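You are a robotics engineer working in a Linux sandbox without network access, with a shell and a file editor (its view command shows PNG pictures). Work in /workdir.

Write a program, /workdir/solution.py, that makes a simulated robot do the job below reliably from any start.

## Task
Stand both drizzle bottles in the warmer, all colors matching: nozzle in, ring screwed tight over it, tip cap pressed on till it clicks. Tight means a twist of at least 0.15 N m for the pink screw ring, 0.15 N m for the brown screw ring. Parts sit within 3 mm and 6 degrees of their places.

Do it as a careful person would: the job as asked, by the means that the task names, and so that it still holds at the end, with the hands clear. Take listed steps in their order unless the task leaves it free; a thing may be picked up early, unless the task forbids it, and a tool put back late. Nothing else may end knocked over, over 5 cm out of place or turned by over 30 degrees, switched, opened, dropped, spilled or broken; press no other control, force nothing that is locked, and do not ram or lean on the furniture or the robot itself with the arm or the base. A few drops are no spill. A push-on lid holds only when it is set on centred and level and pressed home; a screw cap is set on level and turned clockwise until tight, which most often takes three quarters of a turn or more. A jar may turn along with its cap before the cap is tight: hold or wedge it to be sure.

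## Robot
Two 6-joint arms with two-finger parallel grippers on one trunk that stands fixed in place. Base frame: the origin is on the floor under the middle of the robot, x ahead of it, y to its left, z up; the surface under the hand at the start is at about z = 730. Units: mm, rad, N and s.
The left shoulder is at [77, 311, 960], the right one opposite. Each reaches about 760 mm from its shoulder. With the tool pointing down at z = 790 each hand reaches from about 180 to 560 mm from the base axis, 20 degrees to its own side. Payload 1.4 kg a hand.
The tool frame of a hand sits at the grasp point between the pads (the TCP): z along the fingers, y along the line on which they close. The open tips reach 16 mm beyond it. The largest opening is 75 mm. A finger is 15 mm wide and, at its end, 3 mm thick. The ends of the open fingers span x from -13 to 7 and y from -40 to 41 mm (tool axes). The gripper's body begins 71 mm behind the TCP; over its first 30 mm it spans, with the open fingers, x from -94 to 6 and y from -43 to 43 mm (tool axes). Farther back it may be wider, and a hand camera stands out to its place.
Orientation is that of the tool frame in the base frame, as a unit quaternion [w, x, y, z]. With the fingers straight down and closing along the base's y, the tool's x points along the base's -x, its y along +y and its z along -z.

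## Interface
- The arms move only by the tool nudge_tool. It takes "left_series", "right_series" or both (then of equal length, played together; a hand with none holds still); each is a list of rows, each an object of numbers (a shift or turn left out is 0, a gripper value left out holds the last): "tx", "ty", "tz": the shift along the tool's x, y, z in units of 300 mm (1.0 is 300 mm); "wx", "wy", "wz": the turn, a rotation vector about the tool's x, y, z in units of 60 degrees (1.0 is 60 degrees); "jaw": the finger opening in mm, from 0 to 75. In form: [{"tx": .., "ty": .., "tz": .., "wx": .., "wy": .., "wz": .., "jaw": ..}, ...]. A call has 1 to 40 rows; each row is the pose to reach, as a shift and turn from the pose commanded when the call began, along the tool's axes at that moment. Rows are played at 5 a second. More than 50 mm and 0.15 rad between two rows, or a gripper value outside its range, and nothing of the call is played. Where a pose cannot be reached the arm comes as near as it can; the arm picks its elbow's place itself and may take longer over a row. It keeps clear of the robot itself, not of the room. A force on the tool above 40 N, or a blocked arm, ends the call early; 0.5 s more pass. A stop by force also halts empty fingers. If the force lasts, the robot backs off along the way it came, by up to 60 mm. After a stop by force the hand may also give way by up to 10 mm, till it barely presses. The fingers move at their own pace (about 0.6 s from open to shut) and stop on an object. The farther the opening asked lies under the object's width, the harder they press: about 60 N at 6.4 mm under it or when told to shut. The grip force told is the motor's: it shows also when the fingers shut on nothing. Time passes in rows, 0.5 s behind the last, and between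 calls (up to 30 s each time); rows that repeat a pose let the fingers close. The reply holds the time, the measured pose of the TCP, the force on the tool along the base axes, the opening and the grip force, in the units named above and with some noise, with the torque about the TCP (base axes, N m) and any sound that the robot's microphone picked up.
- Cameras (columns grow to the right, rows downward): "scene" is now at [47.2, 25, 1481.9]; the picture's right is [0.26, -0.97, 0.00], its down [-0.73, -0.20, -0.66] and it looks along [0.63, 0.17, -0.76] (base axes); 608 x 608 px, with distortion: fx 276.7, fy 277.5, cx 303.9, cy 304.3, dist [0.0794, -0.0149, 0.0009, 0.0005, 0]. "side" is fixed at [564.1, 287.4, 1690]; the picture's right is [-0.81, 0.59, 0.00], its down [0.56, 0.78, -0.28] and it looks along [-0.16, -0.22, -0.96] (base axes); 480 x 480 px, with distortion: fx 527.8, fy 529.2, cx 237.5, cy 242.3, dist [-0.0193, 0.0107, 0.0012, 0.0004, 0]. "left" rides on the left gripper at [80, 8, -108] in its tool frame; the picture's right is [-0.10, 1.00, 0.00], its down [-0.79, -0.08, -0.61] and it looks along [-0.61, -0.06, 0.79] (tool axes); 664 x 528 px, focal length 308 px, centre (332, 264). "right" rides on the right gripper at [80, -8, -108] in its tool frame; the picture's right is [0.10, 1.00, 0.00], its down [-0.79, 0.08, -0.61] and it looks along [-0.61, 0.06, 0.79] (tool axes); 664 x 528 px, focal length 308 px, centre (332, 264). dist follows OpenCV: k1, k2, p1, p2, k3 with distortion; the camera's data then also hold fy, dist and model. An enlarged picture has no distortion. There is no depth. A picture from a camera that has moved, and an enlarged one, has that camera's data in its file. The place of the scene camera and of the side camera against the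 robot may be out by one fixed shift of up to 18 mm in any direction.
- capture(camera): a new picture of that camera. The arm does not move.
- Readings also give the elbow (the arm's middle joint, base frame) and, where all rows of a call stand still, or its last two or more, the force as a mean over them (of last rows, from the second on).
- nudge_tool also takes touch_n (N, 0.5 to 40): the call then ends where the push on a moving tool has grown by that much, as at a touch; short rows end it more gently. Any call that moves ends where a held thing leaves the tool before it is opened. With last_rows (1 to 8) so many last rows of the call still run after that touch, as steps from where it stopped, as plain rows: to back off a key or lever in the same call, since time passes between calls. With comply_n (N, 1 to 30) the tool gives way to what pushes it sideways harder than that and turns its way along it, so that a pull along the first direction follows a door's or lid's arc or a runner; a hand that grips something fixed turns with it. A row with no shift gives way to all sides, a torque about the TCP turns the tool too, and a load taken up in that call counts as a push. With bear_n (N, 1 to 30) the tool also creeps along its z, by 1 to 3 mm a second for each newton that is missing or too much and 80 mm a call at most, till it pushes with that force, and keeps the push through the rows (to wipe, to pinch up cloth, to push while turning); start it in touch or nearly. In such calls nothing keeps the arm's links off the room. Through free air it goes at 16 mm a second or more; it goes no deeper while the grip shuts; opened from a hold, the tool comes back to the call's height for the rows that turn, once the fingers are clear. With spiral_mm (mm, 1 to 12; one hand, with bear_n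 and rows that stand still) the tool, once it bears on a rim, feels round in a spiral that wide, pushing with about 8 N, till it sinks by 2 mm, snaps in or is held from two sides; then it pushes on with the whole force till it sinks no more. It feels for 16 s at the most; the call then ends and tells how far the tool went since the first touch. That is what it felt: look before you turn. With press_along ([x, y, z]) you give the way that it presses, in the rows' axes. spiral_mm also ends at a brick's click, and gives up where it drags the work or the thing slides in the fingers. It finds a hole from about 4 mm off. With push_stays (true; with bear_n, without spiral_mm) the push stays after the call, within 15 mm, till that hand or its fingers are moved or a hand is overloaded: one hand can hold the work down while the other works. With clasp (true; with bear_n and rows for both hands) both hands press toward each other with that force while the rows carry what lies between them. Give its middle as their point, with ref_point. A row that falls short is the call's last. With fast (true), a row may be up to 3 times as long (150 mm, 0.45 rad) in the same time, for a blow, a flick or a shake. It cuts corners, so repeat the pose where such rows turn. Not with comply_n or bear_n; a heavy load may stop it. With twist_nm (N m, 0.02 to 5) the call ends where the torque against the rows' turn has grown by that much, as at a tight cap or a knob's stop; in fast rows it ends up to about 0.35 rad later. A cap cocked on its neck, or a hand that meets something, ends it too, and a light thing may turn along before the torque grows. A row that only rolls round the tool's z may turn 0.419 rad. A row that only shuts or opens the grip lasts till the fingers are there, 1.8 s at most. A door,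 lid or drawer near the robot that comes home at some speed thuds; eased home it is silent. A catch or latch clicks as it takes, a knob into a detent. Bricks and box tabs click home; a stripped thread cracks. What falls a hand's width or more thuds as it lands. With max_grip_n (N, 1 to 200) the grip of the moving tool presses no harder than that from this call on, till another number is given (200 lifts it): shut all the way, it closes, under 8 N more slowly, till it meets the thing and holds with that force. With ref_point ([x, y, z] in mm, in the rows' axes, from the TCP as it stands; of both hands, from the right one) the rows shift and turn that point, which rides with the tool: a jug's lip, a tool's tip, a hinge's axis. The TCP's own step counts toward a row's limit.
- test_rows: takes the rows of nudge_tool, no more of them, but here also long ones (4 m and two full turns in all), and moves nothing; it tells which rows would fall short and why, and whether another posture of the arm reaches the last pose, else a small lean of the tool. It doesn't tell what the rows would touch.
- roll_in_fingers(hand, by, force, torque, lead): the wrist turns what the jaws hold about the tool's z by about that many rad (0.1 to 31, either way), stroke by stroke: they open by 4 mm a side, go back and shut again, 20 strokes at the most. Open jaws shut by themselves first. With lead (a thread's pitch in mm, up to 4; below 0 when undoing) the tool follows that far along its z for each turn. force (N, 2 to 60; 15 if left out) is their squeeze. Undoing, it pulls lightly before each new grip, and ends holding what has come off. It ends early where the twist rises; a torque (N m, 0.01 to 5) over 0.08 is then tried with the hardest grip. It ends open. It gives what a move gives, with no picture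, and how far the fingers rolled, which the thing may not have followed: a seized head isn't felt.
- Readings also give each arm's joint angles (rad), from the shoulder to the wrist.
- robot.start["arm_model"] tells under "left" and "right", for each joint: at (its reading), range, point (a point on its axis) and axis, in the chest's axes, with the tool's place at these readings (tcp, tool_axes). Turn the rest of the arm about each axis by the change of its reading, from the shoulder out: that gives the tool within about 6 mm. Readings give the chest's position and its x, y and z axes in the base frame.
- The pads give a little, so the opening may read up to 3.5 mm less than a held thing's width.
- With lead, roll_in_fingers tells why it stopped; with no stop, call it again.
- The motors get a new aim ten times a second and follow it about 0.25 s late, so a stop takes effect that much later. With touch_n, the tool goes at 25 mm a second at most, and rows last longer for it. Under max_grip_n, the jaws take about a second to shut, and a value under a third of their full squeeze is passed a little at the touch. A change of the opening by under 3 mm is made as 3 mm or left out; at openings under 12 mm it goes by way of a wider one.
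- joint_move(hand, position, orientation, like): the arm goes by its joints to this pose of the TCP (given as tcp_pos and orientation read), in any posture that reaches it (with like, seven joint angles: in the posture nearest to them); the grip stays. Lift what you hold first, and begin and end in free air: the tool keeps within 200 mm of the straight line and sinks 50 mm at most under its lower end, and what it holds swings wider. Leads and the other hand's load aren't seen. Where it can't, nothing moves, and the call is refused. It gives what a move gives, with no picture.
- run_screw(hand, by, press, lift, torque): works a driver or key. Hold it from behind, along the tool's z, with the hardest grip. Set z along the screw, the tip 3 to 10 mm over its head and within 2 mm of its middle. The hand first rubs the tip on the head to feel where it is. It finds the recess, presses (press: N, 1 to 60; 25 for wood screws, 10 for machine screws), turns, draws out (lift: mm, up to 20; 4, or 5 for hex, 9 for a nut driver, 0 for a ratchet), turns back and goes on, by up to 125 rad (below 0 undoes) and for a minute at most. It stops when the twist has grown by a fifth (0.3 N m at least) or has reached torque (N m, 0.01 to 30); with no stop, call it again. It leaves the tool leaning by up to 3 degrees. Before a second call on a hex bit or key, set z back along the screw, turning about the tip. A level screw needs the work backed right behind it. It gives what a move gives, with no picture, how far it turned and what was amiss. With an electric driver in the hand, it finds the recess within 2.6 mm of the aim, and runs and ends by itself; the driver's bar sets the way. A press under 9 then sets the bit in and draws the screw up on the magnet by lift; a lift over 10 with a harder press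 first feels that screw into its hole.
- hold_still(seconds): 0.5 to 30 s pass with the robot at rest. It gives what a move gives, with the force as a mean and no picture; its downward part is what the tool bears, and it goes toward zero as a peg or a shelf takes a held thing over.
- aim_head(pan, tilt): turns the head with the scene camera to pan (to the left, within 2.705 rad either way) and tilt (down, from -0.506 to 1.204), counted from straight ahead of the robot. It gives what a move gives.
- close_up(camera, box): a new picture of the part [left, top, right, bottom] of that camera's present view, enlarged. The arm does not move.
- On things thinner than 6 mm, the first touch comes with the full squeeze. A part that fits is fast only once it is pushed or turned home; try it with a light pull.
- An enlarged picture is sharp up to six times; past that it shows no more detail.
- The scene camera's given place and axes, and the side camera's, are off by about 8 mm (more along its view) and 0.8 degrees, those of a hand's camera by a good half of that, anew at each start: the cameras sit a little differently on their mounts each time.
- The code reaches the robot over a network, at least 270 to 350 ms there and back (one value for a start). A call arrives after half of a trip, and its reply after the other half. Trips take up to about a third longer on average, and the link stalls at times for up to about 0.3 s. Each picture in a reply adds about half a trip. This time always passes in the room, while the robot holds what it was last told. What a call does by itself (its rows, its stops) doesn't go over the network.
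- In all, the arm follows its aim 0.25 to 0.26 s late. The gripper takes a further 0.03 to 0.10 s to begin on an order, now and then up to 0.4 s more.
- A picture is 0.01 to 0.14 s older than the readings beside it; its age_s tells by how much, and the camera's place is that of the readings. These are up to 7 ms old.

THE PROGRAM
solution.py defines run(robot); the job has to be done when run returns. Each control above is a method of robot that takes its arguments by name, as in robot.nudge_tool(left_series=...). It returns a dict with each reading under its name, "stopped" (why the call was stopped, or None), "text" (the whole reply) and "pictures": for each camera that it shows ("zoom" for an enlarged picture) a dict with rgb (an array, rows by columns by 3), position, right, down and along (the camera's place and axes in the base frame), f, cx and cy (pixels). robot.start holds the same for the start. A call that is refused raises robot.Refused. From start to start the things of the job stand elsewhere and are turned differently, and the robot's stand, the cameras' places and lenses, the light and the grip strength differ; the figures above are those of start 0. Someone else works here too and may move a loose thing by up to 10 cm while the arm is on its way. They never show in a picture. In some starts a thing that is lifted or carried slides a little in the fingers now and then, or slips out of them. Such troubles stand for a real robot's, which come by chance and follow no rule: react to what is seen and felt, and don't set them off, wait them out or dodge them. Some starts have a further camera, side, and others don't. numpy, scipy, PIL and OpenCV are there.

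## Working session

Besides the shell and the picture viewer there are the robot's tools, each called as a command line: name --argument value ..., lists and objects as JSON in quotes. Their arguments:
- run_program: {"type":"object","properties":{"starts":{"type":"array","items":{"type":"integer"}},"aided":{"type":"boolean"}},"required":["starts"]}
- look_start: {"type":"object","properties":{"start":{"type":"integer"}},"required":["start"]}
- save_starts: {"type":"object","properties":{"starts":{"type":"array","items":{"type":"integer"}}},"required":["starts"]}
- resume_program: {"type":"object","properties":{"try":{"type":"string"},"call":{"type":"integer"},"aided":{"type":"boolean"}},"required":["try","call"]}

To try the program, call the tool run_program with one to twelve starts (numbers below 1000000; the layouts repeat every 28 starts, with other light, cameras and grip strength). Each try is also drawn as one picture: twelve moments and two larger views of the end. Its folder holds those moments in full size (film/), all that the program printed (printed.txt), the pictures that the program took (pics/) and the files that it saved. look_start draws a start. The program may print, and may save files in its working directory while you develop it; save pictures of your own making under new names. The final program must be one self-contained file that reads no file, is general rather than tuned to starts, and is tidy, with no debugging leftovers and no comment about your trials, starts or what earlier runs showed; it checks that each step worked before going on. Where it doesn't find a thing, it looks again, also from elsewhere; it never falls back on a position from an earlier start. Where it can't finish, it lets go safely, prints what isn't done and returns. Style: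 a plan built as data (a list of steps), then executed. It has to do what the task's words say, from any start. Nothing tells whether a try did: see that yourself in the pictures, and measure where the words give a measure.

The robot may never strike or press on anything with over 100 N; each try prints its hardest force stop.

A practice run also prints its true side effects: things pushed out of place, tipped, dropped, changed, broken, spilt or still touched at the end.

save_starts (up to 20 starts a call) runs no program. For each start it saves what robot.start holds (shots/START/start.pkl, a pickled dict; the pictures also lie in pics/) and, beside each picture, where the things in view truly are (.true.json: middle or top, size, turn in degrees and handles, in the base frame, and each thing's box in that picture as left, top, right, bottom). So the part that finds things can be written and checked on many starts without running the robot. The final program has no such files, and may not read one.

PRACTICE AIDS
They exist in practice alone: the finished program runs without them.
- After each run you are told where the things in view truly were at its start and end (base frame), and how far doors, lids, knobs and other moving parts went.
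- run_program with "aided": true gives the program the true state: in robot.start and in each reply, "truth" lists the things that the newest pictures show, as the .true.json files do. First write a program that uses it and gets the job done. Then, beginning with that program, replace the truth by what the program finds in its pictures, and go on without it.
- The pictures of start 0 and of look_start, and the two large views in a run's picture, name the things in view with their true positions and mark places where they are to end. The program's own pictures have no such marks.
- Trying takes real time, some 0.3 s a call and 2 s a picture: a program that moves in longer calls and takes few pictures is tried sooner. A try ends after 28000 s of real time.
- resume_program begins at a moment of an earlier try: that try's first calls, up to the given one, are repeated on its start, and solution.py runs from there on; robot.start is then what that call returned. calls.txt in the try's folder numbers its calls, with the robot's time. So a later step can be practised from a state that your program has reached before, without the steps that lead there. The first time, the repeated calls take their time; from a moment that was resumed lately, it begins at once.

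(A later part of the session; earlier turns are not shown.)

```bash
cd /workdir && cat src/4_arm.py
```

```text
# ---------------------------------------------------------------------------- arms

LOWEST = np.array([-2.583, -1.536, 0.45, -1.536, 0.035, -2.059])
HIGHEST = np.array([3.019, 2.059, 3.054, 1.536, 3.107, 2.059])
STIFFNESS = np.array([80, 80, 80, 10, 10, 10]) * 1000.0     # N mm per rad
LEAD = np.array([[-4, -16, -10, -8, -8, -6], [3, 11, 8, 4, 8, 6]]) / 1000     # friction, going down and up
UPPER_ARM, FOREARM, WRIST, HAND = 264.0, np.array([245.0, 0, 60]), 74.0, np.array([166.3, 0, -44])
TOOL_AXES = turn(Y * np.pi / 2)
PINCH = np.array([-0.5, 0, 16])     # the middle between the finger tips, in the tool frame

# One finger's corners, y counted outward from its pad: three on the near side, three on the far.
FINGER = np.array([[5.08, 2.8, 15.15], [5.35, 7.57, -12.48], [5.44, 27.52, -60.27],
                   [3.95, 0.45, 15.95], [-7.43, -0.53, 11.82], [-51.22, 2.24, -36.83]])
FINGER_EDGES = np.vstack([line(FINGER[0], FINGER[1], 10, 0.12), line(FINGER[1], FINGER[2], 26, 0.1)[:22],
                          line(FINGER[3], FINGER[4], 5, 0.2), line(FINGER[4], FINGER[5], 26, 0.1),
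                          line(FINGER[3], FINGER[0], 3, 0.25)])
FINGER_HULL = np.vstack([FINGER, [[5, 0, -62], [-51, 28, -62]]])
FINGER_POINTS = np.vstack([FINGER_EDGES[::3, :3], FINGER, line(FINGER[3], FINGER_HULL[6], 8)[:, :3]])
PALM = np.vstack([oblong(50, 70, -62, -44), oblong(50, 70, -95, -44)])
BODY_POINTS = np.vstack([loop(oblong(50, 45, -66, -44), 6)[:, :3], line((10, 0, -80), (70, 0, -110), 5)[:, :3],
                         line((100, -26, -92), (100, 26, -92), 4)[:, :3],
                         line((115, -26, -112), (115, 26, -112), 4)[:, :3]])


def both_fingers(rows, jaw):
    """Points or edge samples of one finger, set out for both at this opening."""
    rows = rows + np.eye(rows.shape[1])[1] * jaw / 2
    return [rows, rows * np.resize([1, -1, 1], rows.shape[1])]


def pinch_pose(point, yaw, tilt):
    """The tool with its finger tips round a point, pointing down and by the tilt toward the yaw."""
    rotation = turn(Z * yaw) @ turn(-Y * tilt) @ np.diag([-1.0, 1, -1])
    return frame(rotation, point - rotation @ PINCH)


class Link:
    """The robot with its newest readings."""

    def __init__(self, robot):
        self.robot, self.readings = robot, robot.start
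        self.sounds = ""

    def call(self, control, **arguments):
        try:
            reply = getattr(self.robot, control)(**arguments)
        except self.robot.Refused as refusal:
            raise Setback(f"{control} was refused: {refusal}") from None
        self.sounds += str(reply.get("heard") or "")
        if "left_tcp_pos" in reply:
            self.readings = reply
        return reply

    def enlarged(self, camera, view, points, margin):
        """A new enlarged picture of where the points lie in that camera's whole view."""
        pixels = np.clip(view.pixels(points), 0, view.size)
        middle = (pixels.min(0) + pixels.max(0)) / 2
        extent = np.ptp(pixels, axis=0) + 2 * margin * view.scale(np.mean(points, 0))
        half = view.size * np.clip((extent / view.size).max(), 1 / 6, 1) / 2
        middle = np.clip(middle, half, view.size - half)
        box = [int(round(v)) for v in np.r_[middle - half, middle + half]]
        return self.call("close_up", camera=camera, box=box)["pictures"]["zoom"]


class Arm:
    """One arm with its hand camera.

    The joints are soft, stick, and read a little off. The arm learns those offsets from level
    things that it sees, and aims each joint ahead of its goal by what its friction holds back.
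    """

    def __init__(self, link, side):
        self.link, self.side, self.sign = link, side, 1 if side == "left" else -1
        self.base = np.array([60.0, 300 * self.sign, 0]) + np.round(link.readings["chest position"])
        self.offsets, self.doubt = np.zeros(6), np.diag(np.full(6, 0.03 ** 2))
        self.sightings = []
        self.lead = LEAD
        self.held, self.grip = None, None
        self.aim, self.anchored = self.joints, False
        along, right = unit(np.array([-0.6092, -0.0597 * self.sign, 0.7908])), X * -0.0975 * self.sign + Y * 0.9952
        down = unit(np.cross(along, right))
        self.mount = frame(np.c_[np.cross(down, along), down, along], (79.8, 7.9 * self.sign, -107.5))
        self.lens = View(link.readings["pictures"][side])
        self.table_tint = np.median(self.lens.tint[20:200, 200:460], axis=(0, 1))

    # ---- kinematics

    def chain(self, joints):
        """The tool's pose, and each joint's axis and a point on it."""
        rotation, position, axes, points = np.eye(3), self.base, [], []
        for axis, angle, link in zip((-self.sign * Z, Y, Y, Y, self.sign * Z, -self.sign * X),
                                     joints - np.array([0, 0, 1, 0, 1, 0]) * np.pi / 2,
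                                     (20 * X, UPPER_ARM * Z, FOREARM, WRIST * X, 0 * X, HAND)):
            axes.append(rotation @ axis)
            points.append(position)
            rotation = rotation @ turn(axis * angle)
            position = position + rotation @ link
        return frame(rotation @ TOOL_AXES, position), np.array(axes), np.array(points)

    def forward(self, joints):
        return self.chain(joints)[0]

    def jacobian(self, joints, point):
        _, axes, points = self.chain(joints)
        return np.c_[np.cross(axes, point - points), axes].T

    def inverse(self, pose):
        """The joint angles for a pose, or None beyond the arm's length."""
        hand = pose[:3, :3] @ TOOL_AXES.T
        wrist = pose[:3, 3] - hand @ HAND - self.base
        swing = heading(wrist)
        hand = turn(-Z * swing) @ hand
        pitch, yaw = np.arctan2(-hand[2, 0], hand[0, 0]), np.arcsin(np.clip(hand[1, 0], -1, 1))
        roll = np.arctan2(*((turn(Y * pitch) @ turn(Z * yaw)).T @ hand)[[2, 1], 1])
        out, up = norm(wrist[:2]) - 20 - WRIST * np.cos(pitch), wrist[2] + WRIST * np.sin(pitch)
        forearm = norm(FOREARM)
        bend = (out ** 2 + up ** 2 - UPPER_ARM ** 2 - forearm ** 2) / (2 * UPPER_ARM * forearm)
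        if abs(bend) > 1:
            return None
        bend = np.arccos(bend)
        shoulder = np.arctan2(out, up) - np.arctan2(forearm * np.sin(bend), UPPER_ARM + forearm * np.cos(bend))
        elbow = bend + np.arctan2(FOREARM[2], FOREARM[0])
        return np.array([-self.sign * swing, shoulder, elbow, pitch - shoulder - elbow + np.pi / 2,
                         np.pi / 2 + self.sign * yaw, -self.sign * roll])

    def margin(self, pose):
        """How far the joints stay from their limits at a pose; below zero if it is out of reach."""
        joints = self.inverse(pose)
        if joints is None:
            return -1.0
        return min((joints - self.offsets - LOWEST).min(), (HIGHEST - joints + self.offsets).min())

    def outward(self, point):
        return heading(point - self.base)

    # ---- readings

    def reading(self, name):
        return np.array(self.link.readings[f"{self.side}_{name}"], float)

    @property
    def joints(self):
        """The joint readings, sharpened by the finer reading of the tool's position."""
        joints = self.reading("joint angles")[[0, 1, 3, 4, 5, 6]]
        position = self.forward(joints)[:3, 3]
        return joints + np.linalg.pinv(self.jacobian(joints, position)[:3]) @ (self.reading("tcp_pos") - position)

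    @property
    def tool(self):
        return self.forward(self.joints + self.offsets)

    @property
    def jaw(self):
        return float(self.reading("opening"))

    @property
    def tips(self):
        return apply(self.tool, PINCH)

    @property
    def hang(self):
        """How far the held thing reaches below the finger tips."""
        return self.tips[2] - self.held.points[:, 2].min() if self.held else 0.0

    @property
    def twist(self):
        """The torque with which the tool turns clockwise, seen from above."""
        return self.reading("moment")[2]

    # ---- camera

    def look(self, points, margin):
        """An enlarged view of the points."""
        self.lens.place(self.tool @ self.mount)
        return View(self.link.enlarged(self.side, self.lens, points, margin), self.lens.pose, self.table_tint)

    def look_past_hand(self, points, margin):
        """The same with the hand, and what it holds, hidden."""
        view = self.look(points, margin)
        view.hide(both_fingers(FINGER_HULL, self.jaw) + [PALM], self.tool)
        if self.held:
            view.hide(self.held.shape.pieces, self.tool @ self.grip)
        return view

    def find_mount(self, spread):
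        """Learn how the camera sits on the hand from the outline of the fingers."""
        edges, tool = np.vstack(both_fingers(FINGER_EDGES, self.jaw)), self.tool
        view = self.look(apply(tool, edges[:, :3]), 6)
        fit = fit_edges(view, lambda pose: edges, tool, self.mount[:3, 3], [spread] * 3 + [0.3 * DEG] * 3)
        if fit.quality < 0.6:
            raise Setback(f"the {self.side} camera does not show its fingers clearly")
        self.mount = inv(fit.pose) @ view.pose

    def learn(self, thing, fit):
        """Improve the joint offsets by one more sight of a thing that stands level; return its pose."""
        middle = thing.shape.middle
        noise = np.diag(np.square([0.8, 0.8, 0.8, 0.3 * DEG, 0.3 * DEG, 0.3 * DEG]))
        weight = inv(4 * inv(fit.weight + 1e-4 * np.eye(6)) + noise)
        if isinstance(thing.shape, Lathe):
            weight[5], weight[:, 5] = 0, 0
        on_tool, alike = inv(self.tool) @ fit.pose, np.eye(4)
        earlier = next((group for known, _, group in self.sightings[::-1] if known is thing), None)
        if earlier:
            before = self.forward(earlier[-1][0] + self.offsets) @ earlier[-1][1]
            point, yaw = apply(before, middle), heading((inv(fit.pose) @ before)[:3, 0])
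            change = (self.jacobian(self.joints, point) - self.jacobian(earlier[-1][0], point))[:3]
            if norm(apply(fit.pose, middle) - point) > 2.5 + 3 * np.sqrt(np.trace(change @ self.doubt @ change.T)):
                earlier = None
            alike = frame(turn(Z * (yaw - wrapped(yaw, np.pi / 2))))
        if not earlier:
            earlier = []
            self.sightings.append((thing, thing.foot_z, earlier))
        earlier.append((self.joints, on_tool @ alike, weight))
        for _ in range(2):
            self.solve_offsets()
        return self.tool @ on_tool

    def solve_offsets(self):
        """One least-squares step on the offsets; where each sighted thing stood is left free."""
        total, pull = np.eye(6) / 0.03 ** 2, -self.offsets / 0.03 ** 2
        free = np.eye(6)[:, [0, 1, 2, 5]]
        for thing, foot_z, group in self.sightings:
            middle = thing.shape.middle
            level = levelled(self.forward(group[0][0] + self.offsets) @ group[0][1], middle)
            normal, gradient = 1e-9 * np.eye(10), np.zeros(10)
            normal[8, 8], gradient[8] = 1 / 3 ** 2, (foot_z - level[2, 3]) / 3 ** 2
            for joints, on_tool, weight in group:
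                pose = self.forward(joints + self.offsets) @ on_tool
                slopes = np.c_[self.jacobian(joints + self.offsets, apply(pose, middle)), -free]
                error = step_between(pose, level, middle)
                if isinstance(thing.shape, Lathe):
                    error[3:] = turn_onto(pose[:3, 2], Z)
                trust = weight / (1 + error[3:5] @ weight[3:5, 3:5] @ error[3:5] / 9 * (len(self.sightings) > 2))
                normal += slopes.T @ trust @ slopes
                gradient += slopes.T @ trust @ error
            coupling = normal[:6, 6:] @ inv(normal[6:, 6:])
            total += normal[:6, :6] - coupling @ normal[6:, :6]
            pull += gradient[:6] - coupling @ gradient[6:]
        self.doubt = inv(total)
        self.offsets = self.offsets + self.doubt @ pull

    def forget(self, thing):
        """Keep earlier sights of a thing apart from later ones, as it is about to be moved."""
        self.sightings = [(Thing(known.kind, known.colour) if known is thing else known, *rest)
                          for known, *rest in self.sightings]

    @property
    def level_doubt(self):
        slopes = self.jacobian(self.joints, self.tool[:3, 3])[3:5]
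        return np.sqrt(np.trace(slopes @ self.doubt @ slopes.T)) + 0.6 * DEG

    # ---- motion

    def anchor(self):
        """In free air: make the commanded pose known again by commanding one outright."""
        self.aim = self.joints + self.lead.mean(0) + self.bend(self.joints, None)
        pose = self.forward(self.aim)
        self.link.call("joint_move", hand=self.side, position=pose[:3, 3].tolist(),
                       orientation=np.roll(Rotation.from_matrix(pose[:3, :3]).as_quat(), 1).tolist())
        self.anchored = True

    def play(self, aims, jaw=None, **options):
        """Command joint aims, one a row. True if a twist, asked for in the options, ended them."""
        for first in range(0, len(aims), 40):
            start, rows = self.forward(self.aim), []
            poses = [self.forward(aim) for aim in aims[first:first + 40]]
            for pose in poses:
                step = inv(start) @ pose
                values = np.r_[step[:3, 3] / 300, turn_vector(step[:3, :3]) / (60 * DEG)]
                rows.append(dict(zip(("tx", "ty", "tz", "wx", "wy", "wz"), values.tolist())))
                if jaw is not None:
                    rows[-1]["jaw"] = float(jaw)
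            stopped = self.link.call("nudge_tool", **{f"{self.side}_series": rows}, **options)["stopped"]
            if stopped:
                at_tool = "now the measured" in stopped
                self.aim = self.joints if at_tool else self.aim_after_stop([self.aim, *aims[first:first + 40]])
                self.anchored = False
                break
            self.aim = aims[first + len(poses) - 1]
        twisted = bool(stopped) and "twist_nm" in options and "torque" in stopped
        if self.held:
            if stopped and not twisted:
                self.link.call("hold_still", seconds=1.5)
            self.held.pose = self.tool @ self.grip
            if self.jaw < 4:
                thing, self.held = self.held, None
                if not thing.seated:
                    thing.lose()
                raise Setback(f"the {thing} has slipped out of the fingers")
        if stopped and not twisted:
            raise Setback(f"the {self.side} arm was {stopped}")
        return twisted

    def aim_after_stop(self, aims):
        """A stop leaves the command on its path, where that is nearest to the tool."""
        path = np.vstack([np.linspace(a, b, 8) for a, b in zip(aims, aims[1:])])
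        here = self.forward(self.joints)
        return min(path, key=lambda aim: norm(step_between(here, self.forward(aim), 0 * Z) * np.repeat([1, 20], 3)))

    def follow(self, poses, force=None, rest=2, jaw=None, **options):
        """Move through close-set poses; with a force, press that hard at the finger tips as well."""
        joints, aims = self.joints, []
        lead = np.clip(self.aim - joints - self.bend(joints, None), *self.lead)
        for pose in poses:
            goal = self.inverse(pose)
            if goal is None:
                raise Setback(f"a pose is out of the {self.side} arm's reach")
            goal = goal - self.offsets
            way = goal - joints
            lead = np.clip(lead + 10 * way * (abs(way) > 0.0012), *self.lead)
            aims.append(np.clip(goal + lead + self.bend(goal, force), LOWEST + 0.01, HIGHEST - 0.01))
            joints = goal
        twisted = self.play(self.spaced(aims) + aims[-1:] * rest, jaw, **options)
        if self.anchored and force is None and rest:
            miss = np.clip(joints - self.joints, -0.005, 0.005)
            driven = lead == self.lead
            self.lead = np.clip(self.lead + np.where(driven, 0.3, 0.1 * driven.any(0)) * miss, LEAD - 0.012, LEAD + 0.012)
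        return twisted

    def bend(self, joints, force):
        """How far the joints give under the held thing's weight and a force at the finger tips."""
        tool, torque = self.forward(joints), np.zeros(6)
        if self.held:
            middle = apply(tool @ self.grip, Z * self.held.shape.height * 0.4)
            torque += self.jacobian(joints, middle)[2] * self.held.shape.weight
        if force is not None:
            torque += force @ self.jacobian(joints, apply(tool, PINCH))[:3]
        return torque / STIFFNESS

    def spaced(self, aims):
        """The aims with more put between those that lie too far apart for one row."""
        rows = [self.aim]
        for aim in aims:
            step = step_between(self.forward(rows[-1]), self.forward(aim), 0 * Z)
            count = int(max(norm(step[:3]) / 40, norm(step[3:]) / 0.13)) + 1
            rows += list(np.linspace(rows[-1], aim, count + 1)[1:])
        return rows[1:]

    def move(self, goal, pace=8.0, **options):
        """Go straight to a pose, at so many millimetres a row."""
        self.follow(straight(self.tool, goal, pace)[1:], **options)

    def settle(self, goal, point=PINCH, within=1.3):
        """Correct the pose until a point on the tool is about where the goal has it; ask less with each try."""
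        for tries in range(14):
            if norm(step_between(self.tool, goal, point)[:3] * (1, 1, 0.5)) < within + 0.15 * max(tries - 2, 0):
                break
            self.move(goal)

    def relax(self):
        """Stay put, and push no more in any direction."""
        self.play(self.spaced([self.joints + self.lead.mean(0)]))

    def set_jaw(self, jaw, force=200):
        self.play([self.aim] * 3, jaw, max_grip_n=force)


def straight(start, end, pace):
    """Poses from start to end, both included, with the finger tips on a straight line."""
    step = step_between(start, end, PINCH)
    count = int(max(norm(step[:3]), 250 * norm(step[3:])) / pace) + 1
    return [stepped(start, step * share, apply(start, PINCH)) for share in np.linspace(0, 1, count + 1)]
```

```bash
cd /workdir && sed -n 1,360p src/5_job.py
```

```text
# ---------------------------------------------------------------------------- the job

# How each kind of part is taken: its width and the height of the finger tips on it, the opening
# for going over it, the grip force, and in how many turns about its axis it can be taken.
Hold = namedtuple("Hold", "width height jaw force turns")
HOLDS = {"bottle": Hold(48.0, 58.0, 68, 35, 4), "nozzle": Hold(18.0, 13.6, 36, 25, 36),
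         "ring": Hold(39.0, 2.2, 54, 45, 36), "cap": Hold(19.0, 5.0, 36, 35, 36)}

# A fallen part is taken where it is widest: that width, and that spot's height on its axis.
FALLEN_HOLDS = {"bottle": Hold(48.0, 56.0, 68, 35, 1), "nozzle": Hold(30.0, 8.4, 48, 20, 1),
                "ring": Hold(39.0, 8.0, 56, 30, 1), "cap": Hold(19.0, 10.8, 38, 25, 1)}

# How each kind goes on: the kind under it and the rise from that one's foot to its own. Then, as
# heights over that seat: from where it is aimed, where it is lined up, and where it comes to rest
# before it is made fast.
Seat = namedtuple("Seat", "base rise hover entry rest")
SEATS = {"bottle": Seat("warmer", Warmer.floor, 64, 44, 0.0), "nozzle": Seat("bottle", 100.9, 36, 13, 0.0),
         "ring": Seat("nozzle", -3.35, 62, 20, 8.5), "cap": Seat("ring", 29.9, 42, 22, 1.5)}

# Where a held part may hang, outward and sideways from over its seat, while the camera looks past it.
VANTAGES = {"bottle": [(45, 0), (20, 55), (20, -55), (25, 0), (0, 0)], "small": [(0, 0), (15, 20), (15, -20)]}

TILTS = np.arange(10, 46, 5) * DEG
TILES = [(x, y) for x in (500, 340, 650) for y in (150, -130, 420, 10, 285, -270)]
SPARE_PLACES = [(x, y) for x in (335, 280) for y in (-10, 60, -80, 130, -150, 200, 270)]
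TWIST = 0.28        # N m, with room to spare over the 0.15 that counts as tight


def grip_for(kind, tilt):
    """Where an upright thing sits in the tool frame when it is taken with this tilt."""
    return inv(pinch_pose(Z * (HOLDS[kind].height + 5 * np.sin(tilt)), 0, tilt))


def hold_for(part):
    return (HOLDS if part.upright else FALLEN_HOLDS)[part.kind]


class Job:
    def __init__(self, robot):
        self.link = Link(robot)
        self.arms = self.left, self.right = Arm(self.link, "left"), Arm(self.link, "right")
        self.warmer = Thing("warmer", "cream")
        self.parts = {(kind, colour): Thing(kind, colour) for kind in HOLDS for colour in COLOURS}
        self.things = [self.warmer, *self.parts.values()]
        self.colours = None     # in the order in which their pockets are filled

    def others(self, *but):
        return [thing for thing in self.things if thing.pose is not None and thing not in but]

    def base(self, part):
        return self.parts.get((SEATS[part.kind].base, part.colour), self.warmer)

    def seat(self, part):
        """Where the part belongs, going by what is under it."""
        base, end = self.base(part), 1 if part.colour == "pink" else -1
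        across = end * Warmer.pocket_x if base is self.warmer else 0
        return levelled(base.pose, Z * 8) @ frame(position=(across, 0, SEATS[part.kind].rise))

    def far_pocket_first(self):
        seats = {colour: self.seat(self.parts["bottle", colour])[:3, 3] for colour in COLOURS}
        return sorted(COLOURS, key=lambda colour: -norm(seats[colour] - self.left.base))

    # ---- finding things

    def views_from_above(self):
        """Views that cover the table: first from the head, then from the hands."""
        for arm in self.arms:
            self.park(arm)
        self.link.call("aim_head", pan=0.2, tilt=1.0)
        whole = View(self.link.call("capture", camera="scene")["pictures"]["scene"])
        table = whole.pixels(np.mgrid[300:700:20, -200:300:20, TABLE_Z:TABLE_Z + 1].reshape(3, -1).T)
        tint = np.median(whole.tint[tuple(np.clip(table, 0, whole.size - 1)[:, ::-1].astype(int).T)], axis=0)
        for x, y in TILES:
            yield View(self.link.enlarged("scene", whole, np.array([(x, y, TABLE_Z)]), 165), None, tint), DEG
        for x, y in TILES[:12]:
            arm, point = self.left if y > 50 else self.right, np.array([x, y, TABLE_Z])
            self.view_from(arm, point)
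            yield arm.look_past_hand(point[None], 150), arm.level_doubt
            self.park(arm)

    def survey(self, wanted):
        """Search the table until these things are found."""
        missing = list(wanted)
        for view, doubt in self.views_from_above():
            for thing in missing[:]:
                pose = spot(view, thing, doubt)
                if pose is not None:
                    thing.pose = pose
                    missing.remove(thing)
            if not missing:
                return
        for thing in missing:
            thing.astray = True
        raise Setback("not found: " + ", ".join(map(str, missing)))

    def locate(self, arm, thing):
        """Find and measure a thing on the table, and those around it, with a hand camera."""
        for askew in (0.0, 0.6, -0.6):
            if thing.pose is None or askew < 0:
                self.survey([thing])
            self.view_from(arm, thing.middle, askew)
            view = arm.look_past_hand(thing.middle[None], 150)
            pose = spot(view, thing, arm.level_doubt)
            if pose is None:
                thing.astray = thing.astray or askew > 0
                continue
            thing.pose = pose
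            if self.sight(arm, thing, either_way=thing.astray and thing.kind in ("ring", "cap")):
                thing.astray = not thing.upright
                view.place(arm.tool @ arm.mount)
                self.note_neighbours(view, thing, arm.level_doubt)
                return
        raise Setback(f"the {thing} is not seen from the {arm.side} hand")

    def note_neighbours(self, view, thing, doubt):
        for other in self.others(thing, self.warmer, self.left.held, self.right.held):
            if not other.seated and norm(other.middle - thing.middle) < 220:
                pose = spot(view, other, doubt)
                if pose is not None and norm((pose - thing.pose)[:3, 3]) < 130:
                    other.pose = pose

    def sight(self, arm, thing, points=None, either_way=False):
        """Measure a thing near its known place, maybe end for end; return the view, or None if it is not there."""
        view, doubt = arm.look_past_hand(thing.points if points is None else points, 8), arm.level_doubt
        guesses = [thing.pose, turned(thing.pose, thing.pose[:3, 0] * np.pi, thing.middle)][:2 if either_way else 1]
        stands = thing.upright and thing.on_table and not thing.astray
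        spreads = np.array([2 + 100 * doubt, doubt + (0 if stands else DEG), doubt + DEG])
        for wider, needed in ((1, 0.52), (2.5, 0.65)):
            fit = max((fit_thing(view, thing, guess, *wider * spreads, self.others(thing, arm.held))
                       for guess in guesses), key=lambda fit: fit.quality)
            if fit.quality > needed and fit.count >= 40:
                level = stands and lean(fit.pose) < 3 * doubt + DEG
                thing.pose = levelled(arm.learn(thing, fit), thing.shape.middle) if level else fit.pose
                return view
        return None

    def sight_held(self, arm):
        """Measure how the held thing sits in the fingers, where it may have slid."""
        thing, fits = arm.held, []
        thing.pose = arm.tool @ arm.grip
        view = arm.look(thing.points, 12)
        view.hide(both_fingers(FINGER_HULL, arm.jaw) + [PALM], arm.tool, 3)
        for shift, tilt in ((2, 2.5), (5, 8), (9, 15), (9, 30)):
            fits.append(fit_thing(view, thing, thing.pose, shift, tilt * DEG, tilt * DEG / 2, self.others(thing)))
            if fits[-1].quality > 0.65:
                break
        fit = max(fits, key=lambda fit: fit.quality)
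        if fit.quality > 0.5:
            arm.grip, thing.pose = inv(arm.tool) @ fit.pose, fit.pose

    def find_warmer(self):
        """Measure the warmer and read which pocket takes which colour."""
        arm, warmer = self.left, self.warmer
        self.locate(arm, warmer)
        square = wrapped(heading(warmer.pose[:3, 1]) - arm.outward(warmer.middle), np.pi)
        nearest = np.copysign(np.clip(abs(square), 0.5, 1.1), square)
        for askew in (nearest, -nearest, square / 2):
            self.view_from(arm, warmer.middle, askew)
            view = self.sight(arm, warmer)
            order = label_order(view, warmer) if view else 0
            if order:
                warmer.pose = warmer.pose @ np.diag([order, order, 1, 1])
                for part in self.parts.values():
                    part.pose = self.seat(part) if part.seated else part.pose
                warmer.done, self.colours = True, self.colours or self.far_pocket_first()
                return
        raise Setback("the labels on the warmer cannot be read")

    # ---- choosing poses and paths

    def clearance(self, arm, poses, jaw, *but):
        """The least gap between the hand at these poses, with what it holds, and everything else."""
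        hand = [*both_fingers(FINGER_POINTS, jaw), BODY_POINTS]
        if arm.held and arm.held not in but:
            hand.append(apply(arm.grip, np.vstack(arm.held.shape.pieces)[::3]))
        points = np.vstack([apply(pose, np.vstack(hand)) for pose in poses])
        gaps = [min(apply(pose, BODY_POINTS)[:, 2].min() for pose in poses) - TABLE_Z - 12]
        for thing in self.others(arm.held, *but):
            local, shape = apply(inv(thing.pose), points), thing.shape
            local = local[(norm(local[:, :2], axis=1) < shape.radius + 40) & (local[:, 2] < shape.height + 40)]
            gaps += [shape.gap(local).min()] if len(local) else []
        return min(gaps)

    def stack(self, part):
        """The part and the others of its colour that are seated."""
        return [part] + [other for other in self.parts.values() if other.seated and other.colour == part.colour]

    def ease(self, arm, tool, part, lift):
        """How comfortably the hand handles a part at a pose and comes down to it; below zero if it cannot."""
        margin = min(arm.margin(tool), arm.margin(moved(tool, Z * lift)))
        if margin < 0.05:
            return -1.0
        near = [other for other in self.stack(part) if other is part or norm(other.middle - tool[:3, 3]) < 75]
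        gap = self.clearance(arm, [tool], hold_for(part).jaw, *near)
        if gap < 3:
            return -1.0
        askew = abs(wrapped(heading(-tool[:3, 0]) - arm.outward(tool[:3, 3])))
        return 3 + min(margin, 0.2) * 5 + min(gap, 18) / 10 - 0.5 * askew - 0.7 * abs(lean(tool) - 160 * DEG)

    def best_tool(self, arm, part, pose, grip, lift=25):
        """The ease and the tool pose that is easiest for having the part at this pose in this grip."""
        turns = HOLDS[part.kind].turns
        tools = [pose @ frame(turn(Z * 2 * np.pi * k / turns)) @ inv(grip) for k in range(turns)]
        return max(((self.ease(arm, tool, part, lift), tool) for tool in tools), key=lambda option: option[0])

    def best_grip(self, arm, part, goal, lift):
        """The ease and the tool pose for taking the part in the grip that gets it to a goal most easily."""
        grips = [grip_for(part.kind, tilt) for tilt in TILTS]
        takes = [self.best_tool(arm, part, part.pose, grip) for grip in grips]
        return max(((min(ease, self.best_tool(arm, part, goal, grip, lift)[0]), tool)
                    for grip, (ease, tool) in zip(grips, takes)), key=lambda option: option[0])

    def landing(self, arm, part, grip, place):
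        """The least lean (degrees) and the pose at which a part in this grip can be put down there.

        It may be let go a little short of a lean at which it rests. Unless that is upright, the hand
        stands across the arm, where it can tilt far both ways for the next hold.
        """
        level_tilt = np.arctan2(-grip[0, 2], -grip[2, 2])
        for rest in part.shape.leans:
            for tip in (rest, rest + 8, rest + 15, rest - 8) if rest else (0, 8, 15, 20):
                tilt, options = level_tilt - np.copysign(tip * DEG, level_tilt), []
                for askew in (80, -80) if rest else range(-80, 81, 20):
                    pose = pinch_pose(place, arm.outward(place) + askew * DEG, tilt) @ grip
                    pose = on_level(part.shape, pose if tip else levelled(pose, 0 * Z), place)
                    options.append((self.ease(arm, pose @ inv(grip), part, 45), pose))
                ease, pose = max(options, key=lambda option: option[0])
                if ease > 0:
                    return rest + abs(tip - rest), pose
        return np.inf, None

    def righting_grip(self, arm, part):
        """The ease and the tool pose for taking a fallen part so that it can be put down most upright."""
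        axis, place = part.pose[:3, 2], (self.spare_places(part) or [part.middle])[0]
        point, options = apply(part.pose, Z * hold_for(part).height), [(np.inf, -1.0, None)]
        yaws = heading(axis) + np.array([0, np.pi]) if abs(axis[2]) < 0.9 else np.arange(0, 360, 20) * DEG
        for tilt in np.array([-42, -38, -34, -28, -15, 0, 15, 28, 34, 38, 42]) * DEG:
            tools = [pinch_pose(point, yaw, tilt) @ frame(position=Z * (12 if part.kind == "bottle" else 4.5))
                     for yaw in yaws]
            for ease, tool in sorted(((self.ease(arm, tool, part, 25), tool) for tool in tools), key=lambda o: -o[0])[:2]:
                if ease > 0:
                    options.append((self.landing(arm, part, inv(tool) @ part.pose, place)[0], ease, tool))
        return min(options, key=lambda option: (option[0], -option[1]))[1:]

    @staticmethod
    def raised(arm, pose, height):
        """The pose with the finger tips lifted to a height, leaning outward as far as that needs."""
        tips = apply(pose, PINCH)
        pose, tips = moved(pose, Z * max(height - tips[2], 0)), np.r_[tips[:2], max(height, tips[2])]
        across = np.cross(turn(Z * arm.outward(tips))[:, 0], Z)
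        leaning = (turned(pose, across * extra * DEG, tips) for extra in range(0, 40, 2))
        return next((option for option in leaning if arm.margin(option) > 0.05), None)

    def travel(self, arm, goal, jaw=None):
        """Go up as far as needed, across and down to a pose in free air."""
        if goal is None:
            raise Setback(f"a place is out of the {arm.side} arm's reach")
        if not arm.anchored:
            arm.anchor()
        start = arm.tool
        lowest = max(min(apply(pose, PINCH)[2] for pose in (start, goal)), TABLE_Z + 55 + arm.hang)
        for height in np.arange(lowest, TABLE_Z + 400, 12):
            up, over = self.raised(arm, start, height), self.raised(arm, goal, height)
            if up is None or over is None:
                continue
            first, last = arm.inverse(up), arm.inverse(over)
            shares = (1 - np.cos(np.linspace(0, np.pi, 2 + len(straight(up, over, 26))))) / 2
            across = [arm.forward(first + (last - first) * share) for share in shares]
            if self.clearance(arm, across, max(arm.jaw, jaw or 0)) > 18:
                path = straight(start, up, 20)[1:-1] + across + straight(over, goal, 15)[1:]
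                arm.follow(path, rest=3, jaw=jaw)
                return
        raise Setback(f"the {arm.side} arm finds no free way")

    def park(self, arm):
        point = arm.base * (1, 1, 0) + (190, 40 + 60 * arm.sign, 965)
        if norm(arm.tips - point) > 25:
            self.travel(arm, pinch_pose(point, arm.outward(point), 0))

    def view_from(self, arm, point, askew=0.0):
        """Bring the hand camera where it has that point and its surroundings in free view."""
        self.park(self.right if arm is self.left else self.left)
        yaw = arm.outward(point) + askew
        pose = pinch_pose(np.r_[point[:2], TABLE_Z] - 95 * turn(Z * yaw)[:, 0], yaw, 10 * DEG)
        options = (self.raised(arm, pose, TABLE_Z + height) for height in range(175, 300, 15))
        free = (option for option in options if option is not None and self.clearance(arm, [option], 75) > 30)
        self.travel(arm, next(free, None), jaw=None if arm.held else 75)

    # ---- handling

    def pick(self, arm, part, ease, tool):
        if ease < 0:
            raise Setback(f"the {arm.side} hand cannot get at the {part}")
        on_part, heights = inv(part.pose) @ tool, part.points[:, 2]
        self.travel(arm, self.raised(arm, tool, max(heights.max(), heights.min() + 45) + 28), jaw=hold_for(part).jaw)
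        for height in (25, 4):
            self.follow_part(arm, part, on_part, height)
        self.follow_part(arm, part, on_part, 0)
        arm.settle(part.pose @ on_part)
        self.grasp(arm, part, part.pose)
        part.seated = False
        arm.move(moved(arm.tool, Z * 20), pace=5)
        self.sight_held(arm)

    def follow_part(self, arm, part, on_part, height):
        """Look at the part again and bring the open hand to this height over its grip."""
        before = part.pose
        if not self.sight(arm, part):
            raise Setback(f"the {part} is not where it was")
        if norm(step_between(before, part.pose, part.shape.middle)[:2]) > 6 + 0.4 * height:
            raise Setback(f"the {part} has shifted")
        if height:
            arm.move(moved(part.pose @ on_part, Z * height), pace=6, touch_n=10)

    def grasp(self, arm, part, pose):
        hold = hold_for(part)
        arm.set_jaw(0, hold.force)
        if arm.jaw > hold.width + 1:
            self.link.call("hold_still", seconds=0.7)
        width = arm.jaw
        if abs(width - hold.width) > 4.5:
            arm.set_jaw(hold.jaw)
            raise Setback(f"the fingers missed the {part} and shut to {width:.0f} mm")
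        for each in self.arms:
            each.forget(part)
        arm.held, arm.grip = part, inv(arm.tool) @ pose

    def release(self, arm):
        arm.relax()
        arm.held = None
        arm.set_jaw(round(arm.jaw) + 18)

    def withdraw(self, arm):
        """Rise straight up until the hand, and what it holds, is over all that is near."""
        tops = [thing.points[:, 2].max() for thing in self.others(arm.held) if norm((thing.middle - arm.tips)[:2]) < 60]
        for height, pace in ((arm.tips[2] + 20, 6), (max(tops + [TABLE_Z + 45]) + arm.hang + 22, 10)):
            pose = self.raised(arm, arm.tool, height)
            if pose is not None and height > arm.tips[2]:
                arm.move(pose, pace)

    def aligned(self, arm, seat, height):
        """The tool pose nearest to the present one that has the held thing this high over a seat."""
        yaw = heading(levelled(inv(seat) @ arm.tool @ arm.grip, 0 * Z)[:3, 0])
        if arm.held.kind == "bottle":
            yaw -= wrapped(yaw, np.pi / 2)
        return moved(seat @ frame(turn(Z * yaw)) @ inv(arm.grip), Z * height)

    def lower(self, arm, seat, start, end):
        """Take the held thing down by steps until it bears on something; return its height over the seat."""
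        for height in np.linspace(start, end, int((start - end) / 7) + 2)[1:]:
            arm.move(self.aligned(arm, seat, height), pace=4)
            reached = arm.held.pose[2, 3] - seat[2, 3]
            if reached - height > 5:
                break
        return reached

    def spare_places(self, part):
        """The places on the table, in reach of both arms, that nothing known is near."""
        places = [np.array([x, y, TABLE_Z]) for x, y in SPARE_PLACES]
        return [place for place in places
```

```bash
cd /workdir && sed -n 361,720p src/5_job.py
```

```text
                if all(thing.gap(place[None]) > part.shape.radius + 38 for thing in self.others(part))]

    def set_down(self, arm):
        """Put the held thing down on a bare part of the table, as upright as its grip allows."""
        part = arm.held
        for place in self.spare_places(part):
            pose = self.landing(arm, part, arm.grip, place)[1]
            if pose is None:
                continue
            self.park(self.right if arm is self.left else self.left)
            self.travel(arm, moved(pose @ inv(arm.grip), Z * 45))
            disc = circle(norm((part.points - part.middle)[:, :2], axis=1).max() + 18, 0, 24)[:, :3] + place
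            if arm.look_past_hand(disc, 5).share("table", [disc]) < 0.93:
                continue
            self.sight_held(arm)
            arm.move(self.aligned(arm, pose, 14))
            if self.lower(arm, pose, 14, -22) > 12:
                raise Setback(f"the {part} does not come to rest on the table")
            self.release(arm)
            part.astray = lean(pose) > 3 * DEG
            self.withdraw(arm)
            return
        raise Setback(f"there is no free place for the {part}")

    def put_aside(self, arm, part):
        """Move a standing part to a spare place. False if the hand cannot get at it."""
        self.locate(arm, part)
        place = frame(position=(self.spare_places(part) or [part.pose[:3, 3]])[0])
        ease, tool = self.best_grip(arm, part, place, 45) if part.upright else (-1, None)
        if ease > 0:
            self.pick(arm, part, ease, tool)
            self.set_down(arm)
        return ease > 0

    def make_room(self, arm, part, room):
        """Put aside the nearest loose part that leaves this one less room than that. True if one was moved."""
        gaps = {other: other.gap(part.points) for other in self.others(part, self.warmer) if not other.seated}
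        return any(gaps[other] < room and self.put_aside(arm, other) for other in sorted(gaps, key=gaps.get))

    def stand_up(self, part):
        """Find a part that has got away and, hold by hold, stand it upright."""
        for _ in range(8):
            distances = [norm((part.middle - arm.base)[:2]) for arm in self.arms]
            arm = self.left if distances[0] < max(490, distances[1]) else self.right
            self.locate(arm, part)
            if part.upright:
                return
            ease, tool = self.righting_grip(arm, part)
            if not self.make_room(arm, part, 18 if ease > 0 else 60):
                self.pick(arm, part, ease, tool)
                self.set_down(arm)
        raise Setback(f"the {part} does not come to stand")

    def landed_on_seat(self, part):
        """Look whether a part that got away over its seat sits there."""
        seat, last = self.seat(part), part.pose
        if norm((seat - last)[:2, 3]) > 45:
            return False
        self.view_from(self.left, seat[:3, 3])
        self.sight(self.left, self.base(part))
        for height in (SEATS[part.kind].rest, SEATS[part.kind].entry - 6):
            part.pose = moved(self.seat(part), Z * height)
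            if self.sight(self.left, part):
                part.astray, part.seated = False, self.fits_seat(part, SEATS[part.kind].rest + 3.5)
                return part.seated
        part.pose = last
        return False

    def fetch(self, part):
        """Get the part into the left hand; the right one passes on what lies too far off."""
        hover = SEATS[part.kind].hover
        if self.left.held is part and not part.astray:
            return
        for arm in self.arms:
            if arm.held:
                self.set_down(arm)
        if part.pose is None:
            self.survey([part])
        if part.astray:
            self.stand_up(part)
        if self.best_grip(self.left, part, self.seat(part), hover)[0] < 4.6 and part.pose[1, 3] < 150 and part.on_table:
            self.put_aside(self.right, part)
        if part.on_table:
            self.locate(self.left, part)
        if not part.upright:
            raise Setback(f"the {part} has fallen over")
        ease, tool = self.best_grip(self.left, part, self.seat(part), hover)
        if ease < 0 and (self.make_room(self.left, part, 40) or self.put_aside(self.left, part)):
            raise Setback(f"the {part} was hard to get at")
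        self.pick(self.left, part, ease, tool)

    def aim_at_seat(self, arm, part):
        """Hold the part over its seat and measure both."""
        base, hover = self.base(part), SEATS[part.kind].hover
        ease, tool = self.best_tool(arm, part, self.seat(part), arm.grip, hover)
        if ease < 0:
            self.set_down(arm)
            raise Setback(f"the {part} cannot be brought to its place in this grip")
        pocket = apply(self.seat(part), oblong(42, 36, Warmer.height - Warmer.floor))
        for outward, sideways in VANTAGES["bottle" if part.kind == "bottle" else "small"]:
            pose = moved(tool, turn(Z * heading(-tool[:3, 0])) @ (outward, sideways, hover))
            if arm.margin(pose) < 0.04 or (outward or sideways) and self.clearance(arm, [pose], arm.jaw) < 19:
                continue
            self.travel(arm, pose)
            if self.sight(arm, base, pocket if base is self.warmer else None):
                if outward or sideways:
                    arm.move(self.aligned(arm, self.seat(part), hover), pace=10)
                return self.sight_held(arm)
        self.warmer.done = False
        if part.kind == "bottle":
            self.set_down(arm)
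        raise Setback(f"the {base} is not where it was")

    def put_on(self, part):
        """Fetch a part and bring it down on its seat, unless it is there. It stays in the fingers."""
        arm, (_, _, hover, entry, rest) = self.left, SEATS[part.kind]
        if not self.warmer.done:
            self.find_warmer()
        if part.seated or part.astray and not (arm.held or self.right.held) and self.landed_on_seat(part):
            return
        self.fetch(part)
        self.aim_at_seat(arm, part)
        for tries in range(8):
            seat = moved(self.seat(part), min(tries // 2, 1.2) * turn(Z * 2.4 * tries)[:, 0])
            for height in ((hover - 10, entry) if tries % 4 == 0 else (entry,)):
                arm.move(self.aligned(arm, seat, height), pace=5)
                arm.settle(self.aligned(arm, seat, height), arm.grip[:3, 3], 1.1 if height == entry else 2.5)
            if self.lower(arm, seat, entry, rest - 5) > rest + 3.5:
                self.sight_held(arm)
            if part.pose[2, 3] - seat[2, 3] <= rest + 3.5:
                part.seated = True
                return
            arm.move(moved(arm.tool, Z * 4), pace=4)
            if tries % 4 == 3:
                arm.move(self.aligned(arm, seat, hover), pace=6)
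                self.aim_at_seat(arm, part)
        raise Setback(f"the {part} does not go onto its seat")

    def fits_seat(self, part, height):
        """Whether the part was last seen centred and level, and at most so high over its seat."""
        off = apply(inv(self.seat(part)), part.pose[:3, 3])
        return norm(off[:2]) < 4.5 and -5 < off[2] < height and lean(part.pose) < 6 * DEG

    def check_seat(self, part):
        """Let go of a part, and see that it sits on its seat."""
        arm, base = self.left, self.base(part)
        if arm.held:
            self.release(arm)
        self.withdraw(arm)
        for askew in (None, 0.5, -0.5):
            if askew:
                self.view_from(arm, part.middle, askew)
            part.pose = guess = self.seat(part)
            seen = self.sight(arm, part)
            if seen:
                base.pose = moved(base.pose, (part.pose - guess)[:3, 3] * (base is not self.warmer))
                if self.sight(arm, base) and self.fits_seat(part, 3.2):
                    part.done = True
                    return
        if not seen:
            part.lose()
            raise Setback(f"the {part} is not seen on its seat")
        part.seated = part.kind in ("ring", "cap") and self.fits_seat(part, 14)
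        raise Setback(f"the {part} is not home on its seat")

    # ---- screwing

    def sweep(self, arm, ring, tool):
        """Tool poses that turn clockwise round the ring from this one on, as far as there is room."""
        poses, axis = [], ring.pose[:3, 3]
        for angle in np.arange(0, 171, 3) * DEG:
            pose = turned(tool, -Z * angle, axis)
            askew = wrapped(heading(-pose[:3, 0]) - arm.outward(axis))
            if askew < -88 * DEG or arm.margin(pose) < 0.08 or self.clearance(arm, [pose], 54, *self.stack(ring)) < 7:
                break
            poses.append(pose)
        return poses

    def longest_stroke(self, arm, ring):
        """The tool's pose, relative to the ring's foot, from which it can turn the ring farthest."""
        foot = ring.pose[:3, 3]
        tools = [frame(turn(Z * (arm.outward(foot) + askew * DEG)), foot) @ inv(grip_for("ring", tilt * DEG))
                 for tilt in (25, 18, 32, 40) for askew in (84, 66, 48, 30, 10)]
        return moved(max(tools, key=lambda tool: len(self.sweep(arm, ring, tool))), -foot)

    def regrip(self, arm, part, from_foot):
        """Take hold of a seated part again, with the tool at this pose from its foot."""
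        goal = moved(from_foot, part.pose[:3, 3])
        if norm(step_between(arm.tool, goal, PINCH)[:3]) > 15:
            self.travel(arm, moved(goal, Z * 60), jaw=HOLDS[part.kind].jaw)
            if self.sight(arm, part):
                goal = moved(from_foot, part.pose[:3, 3])
            arm.move(goal, pace=6, touch_n=10)
        else:
            if not arm.anchored:
                arm.anchor()
            arm.move(goal, pace=25)
        if not self.sight(arm, part):
            raise Setback(f"the {part} is not seen between the fingers")
        part.pose = levelled(part.pose, part.shape.middle)
        arm.settle(moved(from_foot, part.pose[:3, 3]), within=1.8)
        self.grasp(arm, part, part.pose)

    def bears_twist(self, arm, ring, drag):
        """Turn on a little at a time until the ring holds against the full twist."""
        start, axis = arm.tool, ring.pose[:3, 3]
        for angle in range(3, 18, 2):
            arm.follow([turned(start, -Z * angle * DEG, axis)], force=-2 * Z, rest=4)
            if arm.twist - drag > TWIST:
                self.link.call("hold_still", seconds=0.5)
                if arm.twist - drag > TWIST - 0.05:
                    return True
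        return False

    def tighten(self, ring):
        """Turn the ring stroke by stroke until it is tight."""
        arm, drags = self.left, []
        on_ring = self.longest_stroke(arm, ring)
        for _ in range(20):
            if not arm.held:
                self.regrip(arm, ring, on_ring)
            seen, poses = ring.pose, self.sweep(arm, ring, arm.tool)[1:]
            if poses and arm.follow(poses, force=-2 * Z, twist_nm=0.15):
                if self.bears_twist(arm, ring, np.median(drags or [0.05])):
                    return
            elif poses:
                drags.append(arm.twist)
            self.release(arm)
            ring.pose = moved(seen, -Z)
        raise Setback(f"the {ring} does not get tight")

    # ---- the steps

    def get_ready(self):
        for arm in self.arms:
            arm.find_mount(5)
            self.park(arm)
            arm.set_jaw(36)
            arm.find_mount(1.5)

    def look_round(self):
        self.survey([thing for thing in self.things if thing.pose is None])

    def insert(self, part):
        self.put_on(part)
        self.check_seat(part)

    def screw_on(self, ring):
        self.put_on(ring)
        self.tighten(ring)
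        self.check_seat(ring)

    def press_on(self, cap):
        arm = self.left
        self.link.sounds = ""
        self.put_on(cap)
        if not arm.held:
            self.regrip(arm, cap, moved(self.best_grip(arm, cap, cap.pose, 25)[1], -cap.pose[:3, 3]))
        start = arm.tool
        for force in (8, 12, 16, 20, 25, 30, 35):
            if "snap" in self.link.sounds or "click" in self.link.sounds:
                arm.follow([start], force=-3 * Z)
                return self.check_seat(cap)
            arm.follow([start], force=-force * Z, rest=3)
        cap.seated = False
        arm.follow([start])
        raise Setback(f"the {cap} does not click")

    def clear_hands(self):
        for arm in self.arms:
            if arm.held:
                self.set_down(arm)
            self.park(arm)

    def back_off(self):
        """After a setback: let go of what is seated, and rise clear."""
        for arm in self.arms:
            if arm.held and arm.held.seated:
                self.release(arm)
            elif not arm.held and arm.jaw < 30:
                arm.set_jaw(54)
            if arm.tips[2] < 930:
                self.withdraw(arm)


# ---------------------------------------------------------------------------- the plan

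Step = namedtuple("Step", "words action kind pocket", defaults=(None, None))
FAR, NEAR = 0, 1
PLAN = [
    Step("get the arms ready", Job.get_ready),
    Step("find the warmer and all parts", Job.look_round),
    Step("read the labels on the warmer", Job.find_warmer),
    Step("stand the {} in its pocket", Job.insert, "bottle", FAR),
    Step("stand the {} in its pocket", Job.insert, "bottle", NEAR),
    Step("put the {} in its bottle", Job.insert, "nozzle", FAR),
    Step("put the {} in its bottle", Job.insert, "nozzle", NEAR),
    Step("screw the {} tight", Job.screw_on, "ring", FAR),
    Step("screw the {} tight", Job.screw_on, "ring", NEAR),
    Step("press the {} on", Job.press_on, "cap", FAR),
    Step("press the {} on", Job.press_on, "cap", NEAR),
    Step("take the hands clear", Job.clear_hands),
]
ROUNDS, ATTEMPTS = 2, 5


def subject(job, step):
    """The part that a step is about, once the labels have told which it is."""
    return job.parts[step.kind, job.colours[step.pocket]] if step.kind and job.colours else None


def worded(job, step):
    return step.words.format(subject(job, step) or step.kind)


def attempt(words, action, *arguments):
    """Run an action. Whatever goes wrong in it is told, and must not keep the robot from letting go."""
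    try:
        action(*arguments)
    except Exception as setback:
        print(f"{type(setback).__name__} ({words}): {setback}")
        return False
    return True


def carry_out(job, step):
    """Do one step, trying again after setbacks. True if it got done."""
    part = subject(job, step)
    if step.kind and not (part and (part.kind == "bottle" or job.base(part).done)):
        return False
    for _ in range(ATTEMPTS):
        if attempt(worded(job, step), step.action, job, *([part] if part else [])):
            return True
        attempt("back off", job.back_off)
    return False


def run(robot):
    """Go through the plan, and once more through what is left; each round ends with the hands clear."""
    job, undone = Job(robot), PLAN
    for _ in range(ROUNDS):
        undone = [step for step in PLAN if (step in undone or step is PLAN[-1]) and not carry_out(job, step)]
        if not undone:
            break
    print("Not done: " + "; ".join(worded(job, step) for step in undone) if undone else "All done.")
```

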